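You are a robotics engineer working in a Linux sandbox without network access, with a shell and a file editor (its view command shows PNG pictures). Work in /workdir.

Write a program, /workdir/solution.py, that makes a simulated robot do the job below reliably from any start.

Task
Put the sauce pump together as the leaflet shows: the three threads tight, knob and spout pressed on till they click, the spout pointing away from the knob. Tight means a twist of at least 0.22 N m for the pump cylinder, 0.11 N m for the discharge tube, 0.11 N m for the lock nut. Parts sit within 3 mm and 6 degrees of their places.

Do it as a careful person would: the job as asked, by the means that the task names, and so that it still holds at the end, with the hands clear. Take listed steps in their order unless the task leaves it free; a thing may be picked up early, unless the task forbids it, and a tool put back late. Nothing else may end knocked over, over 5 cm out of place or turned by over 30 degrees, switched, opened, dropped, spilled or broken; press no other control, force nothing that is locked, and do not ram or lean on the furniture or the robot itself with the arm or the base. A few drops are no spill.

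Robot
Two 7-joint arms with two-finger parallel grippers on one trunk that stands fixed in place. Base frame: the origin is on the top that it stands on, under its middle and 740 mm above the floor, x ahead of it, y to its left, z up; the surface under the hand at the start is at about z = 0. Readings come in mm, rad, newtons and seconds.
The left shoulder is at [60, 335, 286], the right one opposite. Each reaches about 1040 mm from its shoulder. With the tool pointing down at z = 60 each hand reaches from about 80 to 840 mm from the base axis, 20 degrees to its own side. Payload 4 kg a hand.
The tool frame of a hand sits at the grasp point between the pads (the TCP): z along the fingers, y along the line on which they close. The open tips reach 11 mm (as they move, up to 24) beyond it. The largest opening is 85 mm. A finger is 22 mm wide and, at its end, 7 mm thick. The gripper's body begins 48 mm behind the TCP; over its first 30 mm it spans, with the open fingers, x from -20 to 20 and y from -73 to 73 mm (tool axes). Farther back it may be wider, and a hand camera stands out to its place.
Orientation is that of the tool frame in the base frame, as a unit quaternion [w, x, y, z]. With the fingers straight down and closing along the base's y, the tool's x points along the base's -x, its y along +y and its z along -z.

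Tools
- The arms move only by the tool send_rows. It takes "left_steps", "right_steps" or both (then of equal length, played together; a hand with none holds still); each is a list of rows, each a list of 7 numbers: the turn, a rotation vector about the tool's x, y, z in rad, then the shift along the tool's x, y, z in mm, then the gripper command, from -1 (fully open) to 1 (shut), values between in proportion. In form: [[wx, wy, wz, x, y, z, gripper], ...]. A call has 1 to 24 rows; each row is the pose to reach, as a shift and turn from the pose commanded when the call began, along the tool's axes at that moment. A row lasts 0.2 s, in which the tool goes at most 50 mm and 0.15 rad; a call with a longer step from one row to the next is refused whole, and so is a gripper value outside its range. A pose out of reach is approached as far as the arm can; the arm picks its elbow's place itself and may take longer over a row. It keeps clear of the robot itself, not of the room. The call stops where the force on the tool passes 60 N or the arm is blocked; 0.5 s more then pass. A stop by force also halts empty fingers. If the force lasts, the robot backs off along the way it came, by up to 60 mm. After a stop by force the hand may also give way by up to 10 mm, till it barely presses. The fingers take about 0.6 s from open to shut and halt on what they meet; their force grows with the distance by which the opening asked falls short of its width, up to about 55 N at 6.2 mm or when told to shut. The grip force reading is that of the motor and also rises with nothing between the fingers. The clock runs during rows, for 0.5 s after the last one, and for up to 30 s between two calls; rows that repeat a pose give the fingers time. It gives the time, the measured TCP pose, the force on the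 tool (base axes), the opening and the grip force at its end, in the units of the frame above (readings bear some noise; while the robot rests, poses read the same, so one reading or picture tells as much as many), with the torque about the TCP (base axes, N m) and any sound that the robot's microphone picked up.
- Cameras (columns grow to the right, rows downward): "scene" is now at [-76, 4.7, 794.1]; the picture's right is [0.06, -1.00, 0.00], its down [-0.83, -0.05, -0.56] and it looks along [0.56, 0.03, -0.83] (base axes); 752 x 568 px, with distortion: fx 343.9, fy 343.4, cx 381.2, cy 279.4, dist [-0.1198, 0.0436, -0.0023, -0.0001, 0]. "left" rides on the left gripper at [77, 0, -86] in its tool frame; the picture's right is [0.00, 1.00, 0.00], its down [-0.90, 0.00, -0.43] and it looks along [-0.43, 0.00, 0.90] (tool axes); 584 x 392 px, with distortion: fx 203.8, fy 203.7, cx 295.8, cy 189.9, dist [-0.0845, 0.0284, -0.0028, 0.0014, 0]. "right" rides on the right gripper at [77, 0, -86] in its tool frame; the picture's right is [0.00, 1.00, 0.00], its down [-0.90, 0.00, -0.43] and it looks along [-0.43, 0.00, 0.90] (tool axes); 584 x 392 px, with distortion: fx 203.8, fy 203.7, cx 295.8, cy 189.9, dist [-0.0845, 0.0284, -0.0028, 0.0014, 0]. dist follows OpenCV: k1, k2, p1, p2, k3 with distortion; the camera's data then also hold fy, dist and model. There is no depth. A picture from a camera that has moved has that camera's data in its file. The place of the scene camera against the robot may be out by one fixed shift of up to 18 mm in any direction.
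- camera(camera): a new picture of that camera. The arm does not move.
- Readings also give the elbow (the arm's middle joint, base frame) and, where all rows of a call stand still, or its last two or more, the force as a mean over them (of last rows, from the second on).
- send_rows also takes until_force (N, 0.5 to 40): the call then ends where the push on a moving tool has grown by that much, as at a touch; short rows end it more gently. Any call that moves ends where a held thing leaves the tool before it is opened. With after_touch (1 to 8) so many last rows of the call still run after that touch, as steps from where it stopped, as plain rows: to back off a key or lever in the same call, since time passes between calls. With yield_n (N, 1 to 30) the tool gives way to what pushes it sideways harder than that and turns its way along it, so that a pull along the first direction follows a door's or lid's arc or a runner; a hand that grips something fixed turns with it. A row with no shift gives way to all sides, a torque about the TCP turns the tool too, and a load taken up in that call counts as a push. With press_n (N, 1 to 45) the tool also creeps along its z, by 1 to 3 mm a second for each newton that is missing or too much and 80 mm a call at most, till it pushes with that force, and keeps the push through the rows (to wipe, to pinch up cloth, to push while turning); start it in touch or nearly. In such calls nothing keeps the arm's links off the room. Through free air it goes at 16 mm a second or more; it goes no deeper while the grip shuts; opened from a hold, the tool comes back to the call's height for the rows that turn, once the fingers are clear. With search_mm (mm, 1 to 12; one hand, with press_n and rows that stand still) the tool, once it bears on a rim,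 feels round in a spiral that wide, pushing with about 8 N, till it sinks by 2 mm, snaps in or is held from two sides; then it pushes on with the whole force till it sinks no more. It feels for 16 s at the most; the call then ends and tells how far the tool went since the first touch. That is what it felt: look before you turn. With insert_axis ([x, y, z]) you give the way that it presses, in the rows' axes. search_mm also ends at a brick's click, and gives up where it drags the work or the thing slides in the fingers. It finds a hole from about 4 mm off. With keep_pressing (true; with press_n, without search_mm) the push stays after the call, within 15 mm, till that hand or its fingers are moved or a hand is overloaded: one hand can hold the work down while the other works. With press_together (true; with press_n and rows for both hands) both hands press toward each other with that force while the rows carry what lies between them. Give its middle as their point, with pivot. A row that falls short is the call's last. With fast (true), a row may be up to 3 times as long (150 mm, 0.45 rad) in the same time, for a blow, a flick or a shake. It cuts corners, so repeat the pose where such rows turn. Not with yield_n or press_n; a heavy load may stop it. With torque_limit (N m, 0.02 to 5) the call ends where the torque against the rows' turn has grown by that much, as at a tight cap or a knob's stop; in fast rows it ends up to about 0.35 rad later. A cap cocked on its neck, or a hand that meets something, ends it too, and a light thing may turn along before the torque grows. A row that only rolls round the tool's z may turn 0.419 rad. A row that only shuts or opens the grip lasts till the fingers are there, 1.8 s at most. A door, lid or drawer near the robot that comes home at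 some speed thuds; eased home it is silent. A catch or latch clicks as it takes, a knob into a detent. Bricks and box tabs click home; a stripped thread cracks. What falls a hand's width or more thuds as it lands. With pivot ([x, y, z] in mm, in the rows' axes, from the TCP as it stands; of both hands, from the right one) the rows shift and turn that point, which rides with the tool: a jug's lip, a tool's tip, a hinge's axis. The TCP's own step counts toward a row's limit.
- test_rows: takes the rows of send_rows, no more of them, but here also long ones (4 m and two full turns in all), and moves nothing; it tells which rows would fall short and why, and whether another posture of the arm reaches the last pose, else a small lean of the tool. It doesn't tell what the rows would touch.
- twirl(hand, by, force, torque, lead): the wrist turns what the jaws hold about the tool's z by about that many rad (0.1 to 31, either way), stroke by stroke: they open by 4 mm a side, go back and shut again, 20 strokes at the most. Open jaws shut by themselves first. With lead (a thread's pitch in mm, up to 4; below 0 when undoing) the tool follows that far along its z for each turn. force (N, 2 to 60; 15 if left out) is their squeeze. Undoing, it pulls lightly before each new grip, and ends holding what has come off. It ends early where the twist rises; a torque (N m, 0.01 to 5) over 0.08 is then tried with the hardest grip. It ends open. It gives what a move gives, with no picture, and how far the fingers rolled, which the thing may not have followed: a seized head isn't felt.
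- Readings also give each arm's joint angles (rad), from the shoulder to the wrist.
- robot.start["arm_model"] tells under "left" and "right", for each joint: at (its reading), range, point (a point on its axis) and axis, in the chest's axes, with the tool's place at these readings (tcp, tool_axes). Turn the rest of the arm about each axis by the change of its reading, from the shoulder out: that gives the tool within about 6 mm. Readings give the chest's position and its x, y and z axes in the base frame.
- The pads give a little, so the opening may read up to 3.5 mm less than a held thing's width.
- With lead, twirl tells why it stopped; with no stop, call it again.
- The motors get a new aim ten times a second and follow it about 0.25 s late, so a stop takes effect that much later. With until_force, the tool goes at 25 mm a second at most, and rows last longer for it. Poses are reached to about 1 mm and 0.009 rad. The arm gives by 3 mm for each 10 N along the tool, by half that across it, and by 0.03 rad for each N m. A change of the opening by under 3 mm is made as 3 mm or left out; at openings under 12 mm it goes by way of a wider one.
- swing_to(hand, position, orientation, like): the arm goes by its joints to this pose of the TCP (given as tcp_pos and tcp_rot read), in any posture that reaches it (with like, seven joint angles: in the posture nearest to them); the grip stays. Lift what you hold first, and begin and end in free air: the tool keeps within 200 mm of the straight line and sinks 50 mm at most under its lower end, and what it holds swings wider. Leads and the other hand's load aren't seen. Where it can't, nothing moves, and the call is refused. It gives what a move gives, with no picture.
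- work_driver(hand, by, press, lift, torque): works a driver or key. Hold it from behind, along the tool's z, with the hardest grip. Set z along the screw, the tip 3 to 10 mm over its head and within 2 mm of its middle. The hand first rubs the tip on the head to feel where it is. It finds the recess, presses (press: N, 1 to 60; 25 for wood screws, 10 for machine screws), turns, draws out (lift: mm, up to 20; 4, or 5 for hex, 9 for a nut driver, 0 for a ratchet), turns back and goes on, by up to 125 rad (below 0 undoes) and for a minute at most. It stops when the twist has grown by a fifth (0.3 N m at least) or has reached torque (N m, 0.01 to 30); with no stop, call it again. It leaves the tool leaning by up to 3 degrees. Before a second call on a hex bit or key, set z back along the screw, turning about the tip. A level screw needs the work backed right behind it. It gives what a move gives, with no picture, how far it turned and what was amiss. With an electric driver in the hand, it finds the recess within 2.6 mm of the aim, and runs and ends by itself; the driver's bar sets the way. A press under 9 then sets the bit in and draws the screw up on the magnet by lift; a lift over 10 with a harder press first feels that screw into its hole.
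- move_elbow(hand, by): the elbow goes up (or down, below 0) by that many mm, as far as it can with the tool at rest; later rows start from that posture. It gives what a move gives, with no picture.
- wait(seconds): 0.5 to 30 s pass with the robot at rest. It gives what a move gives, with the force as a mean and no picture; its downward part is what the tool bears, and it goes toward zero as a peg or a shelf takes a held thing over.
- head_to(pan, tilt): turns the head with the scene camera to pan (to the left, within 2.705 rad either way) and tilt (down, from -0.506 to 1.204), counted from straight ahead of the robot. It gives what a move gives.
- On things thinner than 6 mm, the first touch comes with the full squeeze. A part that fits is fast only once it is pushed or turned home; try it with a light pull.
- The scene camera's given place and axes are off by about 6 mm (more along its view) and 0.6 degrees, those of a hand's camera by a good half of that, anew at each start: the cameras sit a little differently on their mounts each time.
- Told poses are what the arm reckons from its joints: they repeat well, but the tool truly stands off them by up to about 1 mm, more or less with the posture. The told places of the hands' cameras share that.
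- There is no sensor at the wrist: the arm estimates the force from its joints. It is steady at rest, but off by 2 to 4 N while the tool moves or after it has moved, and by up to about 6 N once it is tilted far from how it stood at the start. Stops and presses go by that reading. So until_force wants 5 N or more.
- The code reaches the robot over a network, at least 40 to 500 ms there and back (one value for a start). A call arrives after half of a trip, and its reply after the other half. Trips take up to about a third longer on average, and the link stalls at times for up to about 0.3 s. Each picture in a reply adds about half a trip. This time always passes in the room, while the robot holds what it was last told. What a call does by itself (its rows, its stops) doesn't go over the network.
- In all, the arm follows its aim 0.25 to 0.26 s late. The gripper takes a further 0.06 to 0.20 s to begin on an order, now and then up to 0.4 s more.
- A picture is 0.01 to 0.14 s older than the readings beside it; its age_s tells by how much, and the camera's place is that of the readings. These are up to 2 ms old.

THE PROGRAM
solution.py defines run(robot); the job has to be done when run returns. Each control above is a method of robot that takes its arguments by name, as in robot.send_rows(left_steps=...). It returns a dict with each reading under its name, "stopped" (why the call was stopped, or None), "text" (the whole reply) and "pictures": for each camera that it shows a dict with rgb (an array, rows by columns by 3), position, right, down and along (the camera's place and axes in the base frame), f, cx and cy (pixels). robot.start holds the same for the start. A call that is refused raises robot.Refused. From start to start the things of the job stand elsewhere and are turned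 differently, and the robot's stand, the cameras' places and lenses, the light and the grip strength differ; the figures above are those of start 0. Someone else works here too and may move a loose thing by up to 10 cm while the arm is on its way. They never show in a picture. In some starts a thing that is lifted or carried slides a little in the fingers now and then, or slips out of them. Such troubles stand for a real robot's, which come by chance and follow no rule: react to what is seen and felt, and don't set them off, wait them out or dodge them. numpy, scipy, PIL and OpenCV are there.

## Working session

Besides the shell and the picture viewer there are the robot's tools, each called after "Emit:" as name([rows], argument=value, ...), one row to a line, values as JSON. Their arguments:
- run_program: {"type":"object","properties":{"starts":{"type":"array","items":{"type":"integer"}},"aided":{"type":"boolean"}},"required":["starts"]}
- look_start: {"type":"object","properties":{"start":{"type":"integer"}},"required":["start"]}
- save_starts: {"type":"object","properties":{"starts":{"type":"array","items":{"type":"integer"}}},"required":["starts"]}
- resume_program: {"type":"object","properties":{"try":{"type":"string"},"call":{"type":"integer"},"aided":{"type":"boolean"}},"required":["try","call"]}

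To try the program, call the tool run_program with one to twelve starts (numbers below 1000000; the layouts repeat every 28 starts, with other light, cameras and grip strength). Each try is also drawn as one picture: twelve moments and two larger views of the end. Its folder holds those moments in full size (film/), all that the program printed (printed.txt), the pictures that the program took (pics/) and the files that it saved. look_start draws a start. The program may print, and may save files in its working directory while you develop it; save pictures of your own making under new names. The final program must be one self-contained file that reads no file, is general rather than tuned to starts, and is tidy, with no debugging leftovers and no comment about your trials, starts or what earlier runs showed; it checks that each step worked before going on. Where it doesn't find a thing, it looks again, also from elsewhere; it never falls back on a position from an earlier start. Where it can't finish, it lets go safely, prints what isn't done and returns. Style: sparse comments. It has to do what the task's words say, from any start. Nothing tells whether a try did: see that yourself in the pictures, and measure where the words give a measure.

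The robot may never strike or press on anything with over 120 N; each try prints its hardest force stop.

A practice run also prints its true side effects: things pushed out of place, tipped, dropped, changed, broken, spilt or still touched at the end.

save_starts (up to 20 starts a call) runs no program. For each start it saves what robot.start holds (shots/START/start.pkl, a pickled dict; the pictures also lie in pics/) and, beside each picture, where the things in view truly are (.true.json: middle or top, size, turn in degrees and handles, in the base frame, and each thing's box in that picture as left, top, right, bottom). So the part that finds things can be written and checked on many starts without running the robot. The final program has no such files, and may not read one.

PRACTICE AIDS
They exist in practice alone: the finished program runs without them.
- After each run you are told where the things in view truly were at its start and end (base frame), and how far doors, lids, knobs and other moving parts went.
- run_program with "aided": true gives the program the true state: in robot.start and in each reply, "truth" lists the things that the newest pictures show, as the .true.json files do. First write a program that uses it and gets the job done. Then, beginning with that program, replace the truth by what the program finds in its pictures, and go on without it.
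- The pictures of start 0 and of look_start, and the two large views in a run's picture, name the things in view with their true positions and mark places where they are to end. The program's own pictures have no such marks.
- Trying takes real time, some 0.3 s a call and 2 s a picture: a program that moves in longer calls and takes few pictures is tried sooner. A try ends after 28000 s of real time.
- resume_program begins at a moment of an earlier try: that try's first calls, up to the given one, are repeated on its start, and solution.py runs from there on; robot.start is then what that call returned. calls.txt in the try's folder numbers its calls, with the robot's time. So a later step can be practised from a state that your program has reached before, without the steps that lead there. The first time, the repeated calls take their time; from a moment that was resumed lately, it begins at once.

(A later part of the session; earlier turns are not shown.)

```bash
cd /workdir && ls && wc -l src/*.py && cat build.py && cat lg.sh && cat exp/dev.py exp/x1.py
```

```text
build.py
cal.py
dv.py
e1_old.pkl
e2.pkl
e50.py
e51.py
e52.py
e_.py
ed.py
ev.py
exp
lg.sh
lib.py
log.txt
m.txt
mk
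mk.py
mock.py
off.py
pics
runs
shots
solution.py
src
src_bak_046
src_bak_047
src_bak_048
src_bak_049
start0
t1.py
t10.py
t11.py
t12.py
t2.py
t3.py
t4.py
t5.py
t6.py
t7.py
t8.py
t9.py
t_17.py
t_24.py
t_26.py
t_26b.py
t_a.py
t_cal.py
t_e1.py
t_e2.py
t_e3.py
t_g.py
t_g2.py
t_m.py
t_n.py
t_p.py
t_s.py
t_sp.py
t_v.py
th.py
tr.py
truths.json
up.py
v
    80 src/a_base.py
    77 src/b_kin.py
   111 src/c_collide.py
   242 src/d_arm.py
   118 src/e_shapes.py
   247 src/f_vision.py
   187 src/g_parts.py
   193 src/h_search.py
   213 src/i_bench.py
   262 src/j_handling.py
   480 src/k_steps.py
  2210 total
import sys,glob
parts=[open(f).read().rstrip('\n') for f in sorted(glob.glob('/workdir/src/*.py'))]
args=sys.argv[1:]
open('/workdir/lib.py','w').write('\n\n\n'.join(parts)+'\n')
parts+=[open(f).read().rstrip('\n') for f in args]
open('/workdir/solution.py','w').write('\n\n\n'.join(parts)+'\n')
#!/bin/bash
cat runs/*$1/log.txt | sed -E 's/\.0([],) ])/\1/g; s/ +/ /g; s/np.float64//g' | cut -c1-${2:-230}
import pickle,time,os,glob,json,traceback,functools,sys
np.set_printoptions(suppress=True,precision=2,linewidth=200)
LOG=open('log.txt','a',buffering=1)
CALLS=[0]; THUMBS=[]; BENCH=[None]
_p=print
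def log(*a): _p(f"[{BENCH[0].state['clock']:.0f}s c{CALLS[0]}]",*a,file=LOG)
class Spy:
    def __init__(s,r): s.r=r; s.start=r.start; s.Refused=r.Refused
    def __getattr__(s,n):
        f=getattr(s.r,n)
        def g(**k):
            CALLS[0]+=1
            try: r=f(**k)
            except s.Refused as e: log('REFUSED',n,e); raise
            if n!='camera':
                extra=[l for l in r['text'].splitlines() if not re.match(r'(clock|left_|right_|chest|head|left joints|right joints)',l) and l.strip()]
                extra=[l for l in extra if 'as was asked' not in l and 'amount asked' not in l]
                if extra or n not in('send_rows','move_elbow'): log('  >',n,{a:b for a,b in k.items() if 'steps' not in a and a not in('position','orientation','like')},' | '.join(extra).replace('the commanded pose','').replace(' is now the measured one','')[:300].split('now lies')[0])
            return r
        return g
def thumb(view,items,c,text,half=45,solids=()):
    x,y=np.clip(np.int32(view.project(np.array(c,float))),0,[583,391]); x0,y0=x-half,y-half; sc=240/(2*half)
    im=cv2.copyMakeBorder(view.rgb[...,::-1],300,300,300,300,0)[y0+300:y0+300+2*half,x0+300:x0+300+2*half]
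    im=cv2.resize(im,(240,240),interpolation=cv2.INTER_CUBIC)
    for k,(shape,T) in enumerate(items):
        p,_,_=shape.edges(apply(inverse(T),view.eye)); p=apply(T,p)
        for uv in view.project(p[view.sees(p,solids)]) if len(p) else ():
            cv2.circle(im,tuple(np.int32(((uv-(x0,y0)+.5)*sc-.5)*8)),7,((0,255,0),(255,0,255),(255,255,0))[k%3],-1,cv2.LINE_AA,3)
    text=f'{len(THUMBS)} {text}'
    cv2.putText(im,text,(2,13),0,.45,(0,0,0),3); cv2.putText(im,text,(2,13),0,.45,(255,255,255),1)
    os.makedirs('th',exist_ok=True); cv2.imwrite(f'th/{len(THUMBS):03d}.jpg',im); THUMBS.append(text); return len(THUMBS)-1
def half_for(view,part,T): return int(np.clip(1.15*part.size*204/norm(view.eye-apply(T,part.middle))+12,35,150))
def inB(T,p=(0,0,0)): return apply(inverse(BENCH[0].board)@T,p).round(1)
def tilt(T): return round(float(np.degrees(np.arccos(np.clip(T[2,2],-1,1)))),1)
def after(cls,name):
    def deco(h):
        f=getattr(cls,name)
        @functools.wraps(f)
        def g(s,*a,**k):
            t=time.process_time()
            try: r=f(s,*a,**k)
            except (Trouble,Dropped) as e: log('  !',name,e); raise
            h(s,r,time.process_time()-t,*a,**k); return r
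        setattr(cls,name,g)
    return deco
@after(Bench,'search')
def _(s,r,t,views,*a): log(f'search {t:.1f}s',len(views),'views; missing',[p.name for p in s.loose() if p.T is None])
@after(Bench,'get_bearings')
def _(s,r,t):
    log(f'bearings {t:.1f}s',s.board[:3,3],[(a.correction[:3,3]) for a in s.arms.values()])
    log('  ',' | '.join(f'{p.name} {inB(p.T,p.middle).round().astype(int)} t{tilt(p.T):.0f}' for p in s.parts.values() if p.T is not None))
@after(Bench,'recheck')
def _(s,r,t,*a):
    if r: log('GONE',[apply(inverse(s.board),c).round() for c in r],[p.name for p in s.loose() if p.T is None])
@after(Handler,'next_move')
def _(s,r,t,part,seat):
    (arm,way,T,end),final=r; G=T@way[0]; E=end@way[0]
    log(f'plan {part.name} {t:.1f}s',arm.name,'final' if final else f'to {inB(end)} t{tilt(end)}','w',way[1],'pitch',round(180-tilt(way[0])),'tool tilt',round(180-tilt(G)),'->',round(180-tilt(E)),'from',inB(T,part.middle),'t',tilt(T))
@after(Handler,'examine')
def _(s,r,t,part,views):
    k=[thumb(v,[(part.shape,part.T)],part.centre,part.name,half_for(v,part,part.T)) for v in views]
    log(f'examine {part.name} {t:.1f}s',r,inB(part.T,part.middle),'t',tilt(part.T),'like %.2f'%settle_on(part,part.T,views,s.things(part),1.,s.board)[1],'th',k)
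@after(Handler,'take')
def _(s,r,t,arm,part,way):
    if r: log('taken',part.name,'width %.1f/%.1f now %.1f'%(arm.gripped,way[1],arm.width),'grip',s.state[arm.name+'_gripper_force'])
_mh=Handler.measure_held
def mh(s,arm,views,*a):
    h=arm.held; r=_mh(s,arm,views,*a); p=arm.part; v=views[-1].in_hand()
    k=thumb(v,[(p.shape,arm.held)],apply(arm.held,p.middle),'held '+p.name,half_for(v,p,arm.held))
    log('held',p.name,'%.2f'%r,'d',apply(arm.held,p.middle)-apply(h,p.middle),np.degrees(rotvec(arm.held[:3,:3]@h[:3,:3].T)).round(1),'end',arm.held[:3,3],'th',k); return r
Handler.measure_held=mh
import types
_m=sys.modules['solmod']=types.ModuleType('solmod')
for _c in (Arm,Part,Ball,Seal,Plate,Spout,Solid,Shape,Kinematics,View): _c.__module__='solmod'; setattr(_m,_c.__name__,_c)
def save(s,tag):
    d={k:v for k,v in s.__dict__.items() if k!='robot'}; r=s.robot; d['state']={k:v for k,v in s.state.items() if k!='pictures'}
    for a in s.arms.values(): a.robot=a.rig=None
    pickle.dump((d,CALLS[0],s.state['clock']),open(f'ck_{CALLS[0]}.pkl','wb'))
    for a in s.arms.values(): a.robot,a.rig=r,s
    log('=== checkpoint',tag)
VIEWS=[]
_pic=Arm.picture
def pic(arm):
    v=_pic(arm); os.makedirs('vw',exist_ok=True); d={k:x for k,x in v.__dict__.items() if k not in('arm','rgb')}; d['png']=cv2.imencode('.png',v.rgb)[1]; d['hand']=arm.name
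    pickle.dump(d,open(f'vw/{CALLS[0]}.pkl','wb')); return v
Arm.picture=pic
def begin(robot,cls):
    r=Spy(robot)
    if 'arm_model' in robot.start and robot.start['clock']==0:
        s=BENCH[0]=cls(r); return s,True
    st=os.getcwd().split('start')[-1]; C=[]
    for f in sorted(glob.glob(f'/workdir/runs/*_start{st}/ck_*.pkl'))[::-1][:60]:
        try: d,c,clock=pickle.load(open(f,'rb'))
        except Exception: continue
        C.append((abs(clock-robot.start['clock'])+sum(norm(np.subtract(d['state'][h+'_tcp_pos'],robot.start[h+'_tcp_pos'])) for h in HANDS),f))
    d,c,clock=pickle.load(open(min(C)[1],'rb')); print('checkpoint',min(C))
    s=BENCH[0]=cls.__new__(cls); s.released=set(); s.doubted=[]; s.unsure=[]; s.__dict__.update(d); s.moved=set(s.moved); s.robot=r; s.state=robot.start; CALLS[0]=c
    for a in s.arms.values(): a.robot,a.rig=r,s; a.touched=False; a.kin.low[3]=0.2
    if isinstance(getattr(s,'last',None),str): s.last=s.arms[s.last]
    for p in kit():
        q=s.parts[p.name]; q.__class__=p.__class__; q.__dict__.update({k:v for k,v in p.__dict__.items() if k not in('T','seat') and not (k=='sided' and k in q.__dict__)})
    return s,False
def truth(s,cam,*names):
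    T=s.robot.camera(camera=cam).get('truth') or []
    return [(t['name'][-8:],apply(inverse(s.board),t['centre']).round(1).tolist(),t['yaw'],t['tilt'],t['foot_top_z']) for t in T if t['name'] in names]
TW=[]; YAWS=[False]
_send=Arm.send
def send(arm,goals,**o):
    r=_send(arm,goals,**o)
    if 'press_n' in o and len(goals)==1: 
        x='%.0f'%(100*arm.reading('torque')[2])
        if AIDED[0] and YAWS[0]:
            T={t['name']:t['yaw'] for t in arm.robot.camera(camera=arm.name).get('truth') or []}; n=TN.get(arm.part.name,arm.part.name)
            x+=f":{T.get(n,'?')}/{T.get('pump body','?')}"
        TW.append(x)
    elif 'press_n' in o: log('   stroke',len(goals),'z %.1f'%arm.T[2,3],'F',arm.force.round(),'M %.2f'%arm.reading('torque')[2],'w',arm.width,'STOP' if r else '')
    return r
Arm.send=send
TN={'white ball':'large valve ball','blue ball':'small valve ball','seal':'cylinder seal','cylinder':'pump cylinder','first collar':'gauging collar','second collar':'gauging collar','spring':'return spring','washer':'spring washer','knob':'pump knob','spout':'pump spout'}
AIDED=[False]
def tr(s,arm,*parts): return truth(s,arm.name,*[TN.get(n,n) for n in parts]) if AIDED[0] else ''
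def st(s,arm,tag='',*more):
    log(tag,'tcp',inB(arm.T),'yaw %.1f t%.1f'%(np.degrees(np.arctan2(arm.T[1,0],arm.T[0,0])),180-tilt(arm.T)),'F',arm.force,'w',arm.width,*more)
@after(Assembler,'sight_pump')
def _(s,r,t,V):
    shape=s.pump(); top=apply(s.body.T,(0,0,max(q.seat[2,3]+q.height for q in s.mounted())*.7)); s.V=V
    log(f'pump {t:.1f}s sup {s.support:.2f} moved {r:.1f}',inB(s.body.T)[:2],np.degrees(rotvec((inverse(s.board)@s.body.T)[:3,:3]))[2].round(1),[thumb(v,[(shape,s.body.T)],top,'pump',90) for v in V])
@after(Assembler,'sight_mouth')
def _(s,r,t,V,u,mouth):
    v=V[-1]; near=s.pump().around(np.array([u,0,mouth]),30.); log('mouth off (tool)',v.tool[:3,:3].T@r,[thumb(v,[(near,shifted(s.body.T,r))],apply(s.body.T,(u,0,mouth)),'mouth',40)])
@after(Assembler,'probe')
def _(s,r,t,arm,entry,depth):
    x=''
    if AIDED[0]:
        L=s.robot.camera(camera=arm.name).get('truth') or []; T={t['name']:t for t in L}; p=arm.part; n=TN.get(p.name,p.name)
        me=min([t for t in L if t['name']==n],key=lambda t:norm(np.array(t['centre'])-arm.T[:3,3]),default=None); end=apply(inverse(s.body.T),(arm.T@arm.held)[:3,3])
        tg='discharge tube' if p.name in('lock nut','spout') else 'plunger' if end[2]>112 and p.name!='plunger' else 'pump cylinder' if p.name=='plunger' else 'pump body'
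        if me and tg in T:
            c=np.array(T[tg]['centre'],float)
            if tg=='pump body': c+=heading(np.radians(T[tg]['yaw']))*(BIG_PORT if end[0]<0 else SMALL_PORT)
            if p.name=='bridge plate': c+=s.body.T[:3,0]*24
            if p.name=='spout': c+=s.body.T[:3,0]*28.3
            lev=axes_from(UP,np.cross(entry[:3,1],UP)); e=lev.T@(np.array(me['centre'])-c); x=f"ERR {e[0]:.1f} {e[1]:.1f} tilt {me['tilt']} z {me['foot_top_z']} tgtilt {T[tg]['tilt']}"
    log(f'   probe {arm.part.name} sunk {r:.1f}/{depth:.1f} end',apply(inverse(s.body.T),(arm.T@arm.held)[:3,3]).round(1),'F',arm.force.round(),x)
@after(Assembler,'holds_fast')
def _(s,r,t,arm): log('   fast',r)
@after(Assembler,'push')
def _(s,r,t,arm,lowest,limit): log('   push',*PU,'lowest %.1f'%lowest,'w',arm.width,'CLICK' if s.clicked() else 'no click',tr(s,arm,'knob','spout','pump body')); PU.clear()
PU=[]
_mv=Arm.move
def mv(arm,*g,**o):
    r=_mv(arm,*g,**o)
    if o.get('shift')==1.0: PU.append('%.1f:%.0f'%(arm.T[2,3],arm.force[2]))
    return r
Arm.move=mv
@after(Assembler,'insert')
def _(s,r,t,arm,*a): pass
@after(Assembler,'tighten')
def _(s,r,t,arm,n,enough,press): log('   tighten',r,'need %.2f'%enough,*TW,tr(s,arm,arm.part.name,'pump body','bridge plate')); TW.clear()
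_ins=Assembler.inspect
def ins(s,part):
    ok,D=_ins(s,part); T=part.T@D; like=s.likeness
    log(f'inspect {part.name} like {like:.2f} d',D[:3,3].round(1),'rot',np.degrees(rotvec(D[:3,:3])).round(1),[thumb(v,[(part.shape,T)],apply(T,part.middle),'is '+part.name,half_for(v,part,T)) for v in s.V],ok); return ok,D
Assembler.inspect=ins
@after(Assembler,'carry_out')
def _(s,r,t,name,*a):
    log(tr(s,s.last,name,'pump body',*(['bridge plate','plunger'] if name in('lock nut','guide bush','spout') else []))); s.V=None; save(s,name)
_print=print
def print(*a,**k):
    _print(*a,**k)
    if not k and BENCH[0]: log('PRINT',*a)
@after(Assembler,'swivel')
def _(s,r,t,part,turn): log('swivel',part.name,'%.1f'%np.degrees(turn),tr(s,s.last,'bridge plate','pump body','lock nut','discharge tube','spout'))
@after(Assembler,'true_plate')
def _(s,r,t,*a): log('true_plate hole',apply(s.parts['bridge plate'].seat,BIG_PORT*EX).round(1),tr(s,s.last,'bridge plate','pump body','lock nut','discharge tube','pump cylinder'))
def run(robot):
    s,fresh=begin(robot,Assembler); P=s.parts; AIDED[0]='truth' in s.robot.camera(camera='left')
    try:
        if fresh: s.get_bearings(); save(s,'bearings')
        for name,*step in s.steps():
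            if P[name].seat is None: s.carry_out(name,*step)
        print('DONE',s.unsure)
    except Exception: log(traceback.format_exc()); print(traceback.format_exc()[-200:])
    if s.fixtures: s.stand_clear()
```

```bash
cd /workdir && cat src/k_steps.py
```

```text
TURN = 2 * np.pi
BOSS_TOP, PLATE_TOP, CYLINDER_TOP, TUBE_TOP, ROD_TOP = 38.0, 121.0, 116.0, 161.0, 218.5
NUDGES = 1.1 * np.array([(0, 0, 0), (1, 0, 0), (-1, 0, 0), (0, 1, 0), (0, -1, 0), (2, 0, 0), (-2, 0, 0),
                         (1, 1, 0), (-1, -1, 0), (1, -1, 0), (-1, 1, 0), (3, 0, 0), (-3, 0, 0)])


def rolls(T, angle, step):
    return [T @ roll(a) for a in np.linspace(0, angle, int(abs(angle) / step) + 2)[1:]]


def rolled(before, after):
    return (rotvec((inverse(before) @ after)[:3, :3])[2] + 0.1) % TURN - 0.1


class Assembler(Handler):
    """Mounts the parts. The pump's frame lies under the body's middle, with x toward the small port."""

    def mounted(self):
        return [part for part in self.parts.values() if part.seat is not None]

    def pump(self):
        return sum((part.shape.moved(part.seat) for part in self.mounted()), Shape())

    def place_pump(self, T):
        for part in self.mounted():
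            part.T = T @ part.seat

    def clutter(self):
        return [solid for part in self.loose() if part.T is not None for solid in part.solids()]

    def sight_pump(self, views):
        """Measures where the pump stands. Gives how far that is from where it was thought to be."""
        shape, before, clutter = self.pump(), self.body.T, self.clutter()

        def best(starts):
            T, _ = max((fit(shape, T, views, freedom((4, 4, 0), (0, 0, 0.05)), clutter, tries=200) for T in starts),
                       key=lambda f: f[1])
            return fit(shape, T, views, freedom((1, 1, 0), (0, 0, 0.01)), clutter)

        def around(T):
            return [T] + [T @ motion(np.r_[0, 0, 0, 0, 0, turn], u * EX) for turn in (-0.1, -0.25, 0.12) for u in (BIG_PORT, SMALL_PORT)]

        T, self.support = best(around(before))
        if self.support < 0.48:
            middle = apply(inverse(self.board), before[:3, 3])[:2]
            finds = Search(views, self.board, self.fixtures + clutter, middle - 130, middle + 130).proposals(self.body, 3)
            far, support = best([T] + [F @ roll(turn) for F in finds for turn in (0, np.pi)])
            far, support = best(around(far))
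            if support > max(self.support + 0.08, 0.35):
                T, self.support = far, support
        plate = self.parts["bridge plate"]
        if plate.seat is not None:  # it has some play, so it only hides the rest
            shape = sum((p.shape.moved(p.seat) for p in self.mounted() if p is not plate), Shape(solids=plate.solids(plate.seat)))
            T, _ = fit(shape, T, views, freedom((1.5, 1.5, 0), (0, 0, 0.02)), clutter)
        self.place_pump(T)
        return gap(before, T)[0]

    def hover(self, arm, seat, mouth):
        """Pictures of the held part and the mouth that it is to enter; the last one is taken as the hand will stand."""
        part = arm.part
        aside = -EX * (np.hypot(*part.skin[:, :2].T).max() + 8) if part.round else EY * np.copysign(52, arm.held[1, 0])
        for _ in range(3):
            T = shifted(self.body.T @ seat, UP * (mouth - seat[2, 3]))
            tool = self.tool_for(arm, T)
            views = self.study(arm, shifted(tool, 18 * UP), T[:3, 3], [tool], aside)
            if not views:
                raise Trouble(f"the {arm.name} hand can't get at the pump")
            self.check_grip(arm)
            if self.sight_pump(views) < 8:
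                return views
        raise Trouble("the pump's place is uncertain")

    def sight_mouth(self, views, u, mouth):
        """How far the mouth seems off its place; the rod can lean."""
        near = self.pump().around(np.array([u, 0, mouth]), 30.0)
        T, support = fit(near, self.body.T, views, freedom((1.2, 1.2, 0)), self.clutter())
        return (T[:3, 3] - self.body.T[:3, 3]) * (support > 0.3)

    def probe(self, arm, entry, depth):
        """Lowers the held part gently from just over the entry pose. Gives how far it got below that."""
        stopped = arm.move(arm.aimed_at(shifted(entry, 2.0 * UP)), shift=2.5, until_force=7.0)
        if not stopped:
            arm.settle(shifted(entry, 2.0 * UP), 0.25, 4)
            stopped = arm.move(shifted(arm.aim, -UP * (min(depth, 4.0) + 3.5)), shift=1.2, until_force=5.5)
        if not stopped and depth > 4:
            arm.move(shifted(arm.aim, -UP * (depth - 4)), shift=3.0, until_force=7.0)
        return entry[2, 3] - arm.T[2, 3]

    def feel_in(self, arm, entry, depth, nudges, confirm=None):
        """Tries the entry pose and spots round it till the held part goes in. Else it ends over the entry."""
        level = axes_from(UP, np.cross(entry[:3, 1], UP))
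        for nudge in nudges:
            sunk = self.probe(arm, shifted(entry, level @ nudge), depth)
            if sunk > min(depth - 5.5 if confirm else 0.6 * depth, 3.5) and (done := confirm(arm) if confirm else True):
                return done
            if not arm.touched and sunk < 1.0 and depth > 3:
                arm.held, entry, arm.touched = shifted(arm.held, arm.T[2, :3] * sunk), shifted(entry, -sunk * UP), True
            arm.move(shifted(arm.T, UP * max(entry[2, 3] + 3 - arm.T[2, 3], 3.0)), shift=8.0)
            self.check_grip(arm)
        return False

    def check_hold(self, arm, views):
        """Measures the held part; asks for a new grip if it has swung round or can't be made out."""
        part, before = arm.part, arm.held
        faint = self.measure_held(arm, views) < 0.36 * part.usual and self.doubted.count(part.name) < 2
        if faint or gap(before, arm.held)[1] > 0.15:
            self.doubted.append(part.name)
            raise Trouble(f"the {part.name} does not sit in the fingers as it should")

    def insert(self, arm, seat, mouth, depth, confirm=None):
        """Lowers the held part till its end is `depth` past the mouth, or till it stops well inside."""
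        for nudges in (NUDGES[:5], NUDGES, 1.6 * NUDGES):
            views = self.hover(arm, seat, mouth)
            self.check_hold(arm, views)
            off = self.sight_mouth(views, seat[0, 3], mouth)
            entry = shifted(self.tool_for(arm, self.body.T @ seat), UP * (mouth - seat[2, 3]) + off)
            arm.move(shifted(entry, 14 * UP), shift=15.0)
            if done := self.feel_in(arm, entry, depth, nudges, confirm):
                return done
            arm.move(shifted(arm.aim, 17 * UP), shift=8.0)
        raise Trouble(f"the {arm.part.name} would not go into its place")

    def turning_room(self, arm, solids):
        """How far the open hand can roll back and forth."""
        angles = np.arange(0, 6.5, 0.1)
        spheres, room = hand_spheres(min(FULLY_OPEN, arm.gripped + 9)), []
        for sign in (-1, 1):
            path = np.array([arm.T @ roll(sign * a) for a in angles])
            q, reached = arm.track(path)
            blocked = ~reached
            for space, least in ((clearance(carried(spheres, path), solids), 4.0), (clearance(arm.links(q), solids), 25.0),
                                 (100 * arm.kin.margin(q), 25.0)):
                blocked |= space < min(least, space[0] - 0.5)
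            room.append(angles[max(np.argmax(np.r_[blocked, True]) - 1, 0)])
        return room

    def holds_fast(self, arm):
        """Tries the held part with a light pull."""
        arm.move(shifted(arm.T, UP))
        rest, height, force = arm.aim, arm.T[2, 3], arm.force[2]
        arm.move(shifted(rest, 4 * UP), shift=1.5)
        pull = (force - arm.force[2] + 2.5 * (height + 4 - arm.T[2, 3])) / 2
        arm.move(shifted(rest, -UP), shift=1.5)
        return pull > 3.0

    def stroke(self, arm, angle):
        """Turns the held part while pressing the pump onto the board. Tells whether the twist stopped it."""
        return arm.send(rolls(arm.aim, angle, 0.25), torque_limit=0.35, press_n=14.0, keep_pressing=True)

    def ease_off(self, arm):
        arm.move(shifted(arm.aim, UP * max(0.0, arm.force[2]) / 2.8), shift=4.0)

    def start_thread(self, arm, height, mouth):
        """Gives the part a first turn. Tells by how much, if the thread, which begins at that height, has taken it."""
        if arm.part.plain and height - (arm.T @ arm.held)[2, 3] > 1.0:
            arm.move(shifted(arm.aim, -3 * UP), shift=1.2, until_force=5.5)
            if height - (arm.T @ arm.held)[2, 3] > 3.5:
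                arm.move(shifted(arm.T, UP * (mouth - height + 20)), shift=6.0)
                raise Reversed(f"the {arm.part.name} slid over its thread")
        angle = float(np.clip(self.turning_room(arm, self.solids())[1] - 0.1, 0.3, 2.0))
        self.stroke(arm, angle)
        self.ease_off(arm)
        return angle * self.holds_fast(arm)

    def grip_anew(self, arm, place, solids):
        """Opens, rolls back and grips again. Gives the angle that the hand can turn from there."""
        arm.grip(arm.gripped + 9)
        arm.aim = arm.T
        upright = pose(place, axes_from(-UP, arm.T[:3, 0]))
        arm.move(shifted(upright, 3 * UP))
        arm.lift_elbow(40.0)
        back, forth = self.turning_room(arm, solids)
        back = min(back, max(0.0, 5.9 - forth), 3.2)
        arm.send(rolls(arm.aim, -back, 0.4))
        arm.move(arm.aimed_at(upright @ roll(-back)))
        arm.settle(upright @ roll(-back), 0.6, 2)
        arm.grip(0.0)
        if abs(arm.width - arm.gripped) > 3:
            raise Trouble(f"the fingers have lost the {arm.part.name}")
        return back + forth

    def tighten(self, arm, steps, enough, press):
        """Turns on by small steps. Tells whether the twist, which reads noisily, has surely become enough."""
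        twists = []
        for _ in range(steps):
            arm.send(rolls(arm.aim, 0.045, 0.1), press_n=press, keep_pressing=True)
            twists.append(arm.reading("torque")[2])
            if any(np.mean(twists[-n:]) > enough + 0.04 + 0.22 / np.sqrt(n) for n in range(2, len(twists) + 1)):
                return True
        return False

    def screw(self, arm, pitch, turns, needed, turned):
        """Turns the held part down its thread, stroke by stroke, till it is tight."""
        others, idle, stiff = self.solids(), [0.08], False
        top = np.r_[(arm.T @ arm.held)[:2, 3], arm.T[2, 3] + 1]
        room = self.turning_room(arm, others)[1]
        for _ in range(45):
            start, left, tight = arm.T, (turns - turned) * TURN, False
            if left > 0.5 and room > 0.3 and not stiff:
                stiff = self.stroke(arm, min(room - 0.1, left - 0.3, 5.9)) or arm.reading("torque")[2] > 0.33
                idle += [] if stiff else [arm.reading("torque")[2]]
                room, left = room - rolled(start, arm.T), left - rolled(start, arm.T)
            if (stiff or left <= 0.5) and room > 0.8:
                tight = self.tighten(arm, min(int(room / 0.045) - 2, 14 if left > 0.5 else 30),
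                                     max(needed, 0.2 * (left > 1)) + np.median(idle), 7 + 45 * needed)
                stiff = False
            turned += rolled(start, arm.T) / TURN
            self.ease_off(arm)
            if tight:
                return
            if turned > turns + 1.5:
                break
            room = self.grip_anew(arm, top - UP * pitch * min(turned, turns), others)
        raise Trouble(f"the {arm.part.name} did not come tight")

    def clicked(self):
        return any(re.search("click|snap", sound) for sound in self.heard)

    def push(self, arm, lowest, limit):
        """Pushes straight down by small steps till something clicks, or to the height or the force given."""
        start = arm.T[:2, 3]
        while arm.T[2, 3] > lowest and arm.force[2] < limit and not self.clicked():
            if arm.move(shifted(arm.aim, np.r_[0.7 * (start - arm.T[:2, 3]), -2.0]), shift=1.0):
                break
        self.ease_off(arm)

    def press_home(self, part):
        """Presses a part down with the finger tips: on the knob's top, or on the shoulder of the spout's socket."""
        opening, height = (0.0, part.height) if part.round else (12.5, 24.0)
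        tools = np.array([pose(apply(part.T, UP * (height + finger_reach(opening))), self.body.T[:3, :3] @ rot(UP * turn) @ TOOL_DOWN)
                          for turn in (SPINS if part.round else (0, np.pi))])
        tools = tools[clearance(carried(hand_spheres(30.0), tools), self.things(part)) > 3]
        costs = np.array([arm.effort(tools, self.solids()) for arm in self.arms.values()])
        if not np.isfinite(costs).any():
            raise Trouble(f"no hand can press the {part.name}")
        hand, k = np.unravel_index(costs.argmin(), costs.shape)
        arm, tool = self.arms[HANDS[hand]], tools[k]
        self.make_way(arm)
        arm.grip(30.0)
        arm.travel(shifted(tool, 50 * UP), self.solids(), [tool])
        arm.move(arm.aimed_at(shifted(tool, 20 * UP)))
        arm.settle(shifted(tool, 20 * UP))
        arm.grip(opening)
        arm.move(shifted(arm.aim, -22 * UP), shift=2.0, until_force=7.0)
        self.push(arm, tool[2, 3] - 4, 53.0)
        arm.move(shifted(arm.T, 4 * UP))
        arm.grip(30.0)
        arm.move(shifted(arm.aim, 45 * UP))
        self.last = arm

    def pick(self, part, u, z):
        """Fetches the part. Gives the arm and the seat on the pump, spun to suit that hand."""
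        arm, seat = self.fetch(part, self.body.T @ pose((u, 0, z)))
        return arm, pose((u, 0, z), self.body.T[:3, :3].T @ seat[:3, :3])

    def take_hold(self, part, turn=0.0):
        """Grips a part that is on the pump, so that it can be turned by that much."""
        off = self.inspect(part)[1]
        part.T = shifted(part.T, UP * max(0.0, off[2, 3] - 1)) @ roll(0.0 if part.round else rotvec(off[:3, :3])[2])
        plan = self.plan(part, part.grasps(True), [(part.T @ roll(turn), 0.0)])[1]
        if not plan:
            raise Trouble(f"no hand can take the {part.name}")
        arm, way, part.T, _ = plan
        self.make_way(arm)
        self.close_on(arm, part, way)
        part.seat = None
        return arm

    def swivel(self, part, turn):
        """Turns the plate or the spout about the discharge tube."""
        seat, arm = part.seat, self.take_hold(part, turn)
        try:
            arm.move(motion(np.r_[0, 0, 0, turn * UP], apply(self.body.T, SMALL_PORT * EX)) @ arm.aim, turn=0.02)
        finally:
            self.release(arm, seat[0, 3], seat[2, 3])

    def release(self, arm, u, z):
        part, self.last = arm.part, arm
        self.let_go(arm)
        part.seat = pose((u, 0, z))
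        self.released.add(part.name)
        self.place_pump(self.body.T)

    def inspect(self, part):
        """Looks at a part on the pump. Tells whether it is there, and gives its pose as seen from its seat."""
        top, arm = apply(part.T, UP * part.height), self.last
        self.make_way(arm)
        views = self.study(arm, pose(top + 45 * UP, axes_from(-UP, arm.T[:3, 0])), top, aside=-25 * EX)
        seat, part.seat, part.T = part.seat, None, None
        self.sight_pump(views)
        others, found = self.things(part), []
        free = freedom((0.6, 0.6, 1.5), 0.02) if part.round else freedom((1.2, 1.2, 1.5), (0.02, 0.02, 0.08))
        for rise in (0.0, 4.0, 9.0, -10.0)[:3 + (part.name == "second collar")]:
            for turn in SPINS if isinstance(part, Spout) else (0.0,):
                T, support = fit(part.shape, shifted(self.body.T @ seat @ roll(turn), rise * UP), views, free, others,
                                 UP * part.height / 2, part.layer, 150)
                found.append((support / part.usual - 0.01 * max(rise, 0) - 0.05 * (turn > 0), T))
        likeness, T = max(found, key=lambda f: f[0])
        likeness = max((likeness + tint(part, T, views, others)) / 2, 0.0 if isinstance(part, Ball) else likeness)
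        part.seat = seat
        self.place_pump(self.body.T)
        off = inverse(part.T) @ T
        self.likeness = likeness
        return likeness > ALIKE and off[2, 3] > -6, off

    def drop_in(self, part, u, z, mouth, low=None):
        """Lowers a part to its seat, or to `low` where the fingers can go no deeper."""
        if part.seat is None:
            arm, seat = self.pick(part, u, low or z)
            self.insert(arm, seat, mouth, mouth - seat[2, 3] - 1.5 * bool(low))
            self.release(arm, u, z)
        self.check(part)

    def steer_down(self, part, u, z, mouth, low):
        """Takes a part down the rod, then steers it over the tube (the plate) or into the plate's hole (the bush)."""
        if part.seat is None:
            arm, seat = self.pick(part, u, low)
            self.insert(arm, seat, ROD_TOP, ROD_TOP - mouth - 9)
        else:
            arm = self.take_hold(part)
            arm.move(shifted(arm.T, UP * max(4.0, self.body.T[2, 3] + mouth + 4 - (arm.T @ arm.held)[2, 3])), shift=4.0)
        T = arm.T @ arm.held
        place = np.r_[T[:2, 3], self.body.T[2, 3] + mouth]
        if part.round:
            plate = self.parts["bridge plate"]
            seen, _ = fit(plate.shape, plate.T, [arm.picture()], freedom((1, 1, 0), (0, 0, 0.015)), self.things(plate))
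            place = apply(seen, (u, 0, plate.height))
        entered = self.feel_in(arm, self.tool_for(arm, pose(place, T[:3, :3])), mouth - low, NUDGES)
        self.release(arm, u, z)
        if self.check(part)[2, 3] > 2.2 or not entered:
            raise Trouble(f"the {part.name} would not go down to its seat")

    def screw_on(self, part, u, z, mouth, pitch, turns, needed):
        if part.seat is None:
            arm, seat = self.pick(part, u, z + pitch * turns)
            start = seat[2, 3]
            turned = self.insert(arm, seat, mouth, mouth - start + 1, lambda _: self.start_thread(arm, start, mouth)) / TURN
        else:
            arm, turned = self.take_hold(part), 0.0
        try:
            self.screw(arm, pitch, turns, needed, turned)
        finally:
            self.release(arm, u, z)
        self.check(part)

    def press_on(self, part, u, z, mouth):
        if part.seat is None:
            arm, seat = self.pick(part, u, z)
            self.heard.clear()
            self.insert(arm, seat, mouth, 6.0)
            self.push(arm, self.tool_for(arm, self.body.T @ seat)[2, 3] - 3, 26.0)
            self.release(arm, u, z)
        for presses in range(3):
            self.straighten(part)
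            if self.clicked():
                return
            if presses < 2:
                self.press_home(part)
        self.unsure.append(f"no click was heard from the {part.name}")

    def straighten(self, part):
        """Checks a part on the pump and, if it is the spout, turns it to point away from the knob."""
        for _ in range(9):
            askew = rotvec(self.check(part)[:3, :3])[2]
            if part.round or abs(askew) < 0.07:
                return
            self.swivel(part, -np.clip(askew, -0.5, 0.5))
        raise Trouble(f"the {part.name} would not point the right way")

    def true_plate(self, aside, within):
        """Measures the plate, and turns it till its big hole lies that far beside the rod."""
        plate = self.parts["bridge plate"]
        for tries_left in (2, 1, 0):
            there, off = self.inspect(plate)
            if not there:
                return
            plate.seat = plate.seat @ pose(off[:3, 3] * (1, 1, 0)) @ roll(rotvec(off[:3, :3])[2])
            self.place_pump(self.body.T)
            error = apply(plate.seat, BIG_PORT * EX)[1] - aside
            if abs(error) < within or not tries_left:
                return
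            self.swivel(plate, error / (SMALL_PORT - BIG_PORT))

    def lay_plate(self, part, *how):
        """The lock nut will take plate and tube round a little, so the plate is laid a little the other way."""
        self.steer_down(part, *how)
        self.true_plate(-1.1, 1.1)

    def lock_plate(self, part, *how):
        self.screw_on(part, *how)
        self.true_plate(0.2, 1.9)

    def steps(self):
        """The leaflet's steps: part, means, place along the pump, height of the seat, and what the means needs."""
        return [("white ball", self.drop_in, BIG_PORT, 26.0, BOSS_TOP, 35.5),
                ("blue ball", self.drop_in, SMALL_PORT, 26.0, BOSS_TOP, 35.5),
                ("seal", self.drop_in, BIG_PORT, 26.0, BOSS_TOP, 31.5),
                ("cylinder", self.screw_on, BIG_PORT, 31.0, BOSS_TOP, 2.0, 3, 0.22),
                ("discharge tube", self.screw_on, SMALL_PORT, 26.0, BOSS_TOP, 2.0, 3, 0.11),
                ("plunger", self.drop_in, BIG_PORT, 50.0, CYLINDER_TOP),
                ("bridge plate", self.lay_plate, 0.0, 116.0, TUBE_TOP, 116.0),
                ("lock nut", self.lock_plate, SMALL_PORT, 121.0, TUBE_TOP, 1.5, 6, 0.11),
                ("guide bush", self.steer_down, BIG_PORT, 116.0, PLATE_TOP, 118.5),
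                ("first collar", self.drop_in, BIG_PORT, 131.0, ROD_TOP, 153.0),
                ("second collar", self.drop_in, BIG_PORT, 141.0, ROD_TOP, 153.0),
                ("spring", self.drop_in, BIG_PORT, 151.0, ROD_TOP, 153.0),
                ("washer", self.drop_in, BIG_PORT, 201.0, ROD_TOP, 204.0),
                ("knob", self.press_on, BIG_PORT, 208.5, ROD_TOP),
                ("spout", self.press_on, SMALL_PORT, 143.0, TUBE_TOP)]

    def check(self, part):
        """Makes sure that a part let go on the pump is there and has not fallen elsewhere. Gives its pose from its seat."""
        there, off = self.inspect(part)
        if not there:
            near, part.seat, part.T = part.centre * (1, 1, 0), None, None
            self.locate(part, near)
            raise Trouble(f"the {part.name} is not on the pump")
        return off

    def look_for_dropped(self, arm, u, z):
        part = arm.part
        near = apply(arm.T @ arm.held, part.middle) * (1, 1, 0)
        if norm(near[:2] - apply(self.body.T, (u, 0, 0))[:2]) < 30:
            self.release(arm, u, z)
            self.heard.clear()
            self.check(part)
        else:
            self.let_go(arm)
            part.T = None
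            self.locate(part, near)

    def carry_out(self, name, step, u, z, *how):
        part, trouble = self.parts[name], None
        for _ in range(8):
            try:
                for arm in self.arms.values():
                    if arm.part and isinstance(trouble, Dropped):
                        self.look_for_dropped(arm, u, z)
                    elif arm.part:
                        self.set_aside(arm)
                if isinstance(trouble, Missing) and part.name in self.released:
                    self.unsure.append(f"the {name} is hard to see on the pump, though it lies nowhere else")
                    part.seat = pose((u, 0, z))
                    return self.place_pump(self.body.T)
                if isinstance(trouble, Reversed):
                    part.T, part.sided = part.end_over_end(part.T), True
                elif trouble and not isinstance(trouble, Dropped) and part.seat is None and part.T is not None:
                    self.look_again(part)
                return step(part, u, z, *how)
            except (Trouble, Dropped, self.robot.Refused) as raised:
                trouble = raised
                print(f"{name}: {trouble}")
        raise Trouble(f"the {name} could not be mounted")

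    def stand_clear(self):
        for arm in self.arms.values():
            try:
                if arm.part:
                    self.set_aside(arm)
            except (Trouble, Dropped, self.robot.Refused):
                self.let_go(arm)
            try:
                arm.travel(PARKING[arm.name], self.solids())
            except (Trouble, self.robot.Refused) as trouble:
                print(trouble)


def run(robot):
    bench = Assembler(robot)
    steps = bench.steps()
    try:
        bench.get_bearings()
        while steps:
            bench.carry_out(*steps[0])
            steps.pop(0)
        print(f"All steps are done, but {'; '.join(bench.unsure)}." if bench.unsure else "The pump is put together.")
    except (Trouble, robot.Refused, ValueError, IndexError) as trouble:
        print(f"Stopped: {trouble}. Not done: {', '.join(step[0] for step in steps)}.")
    if bench.fixtures:
        bench.stand_clear()
```

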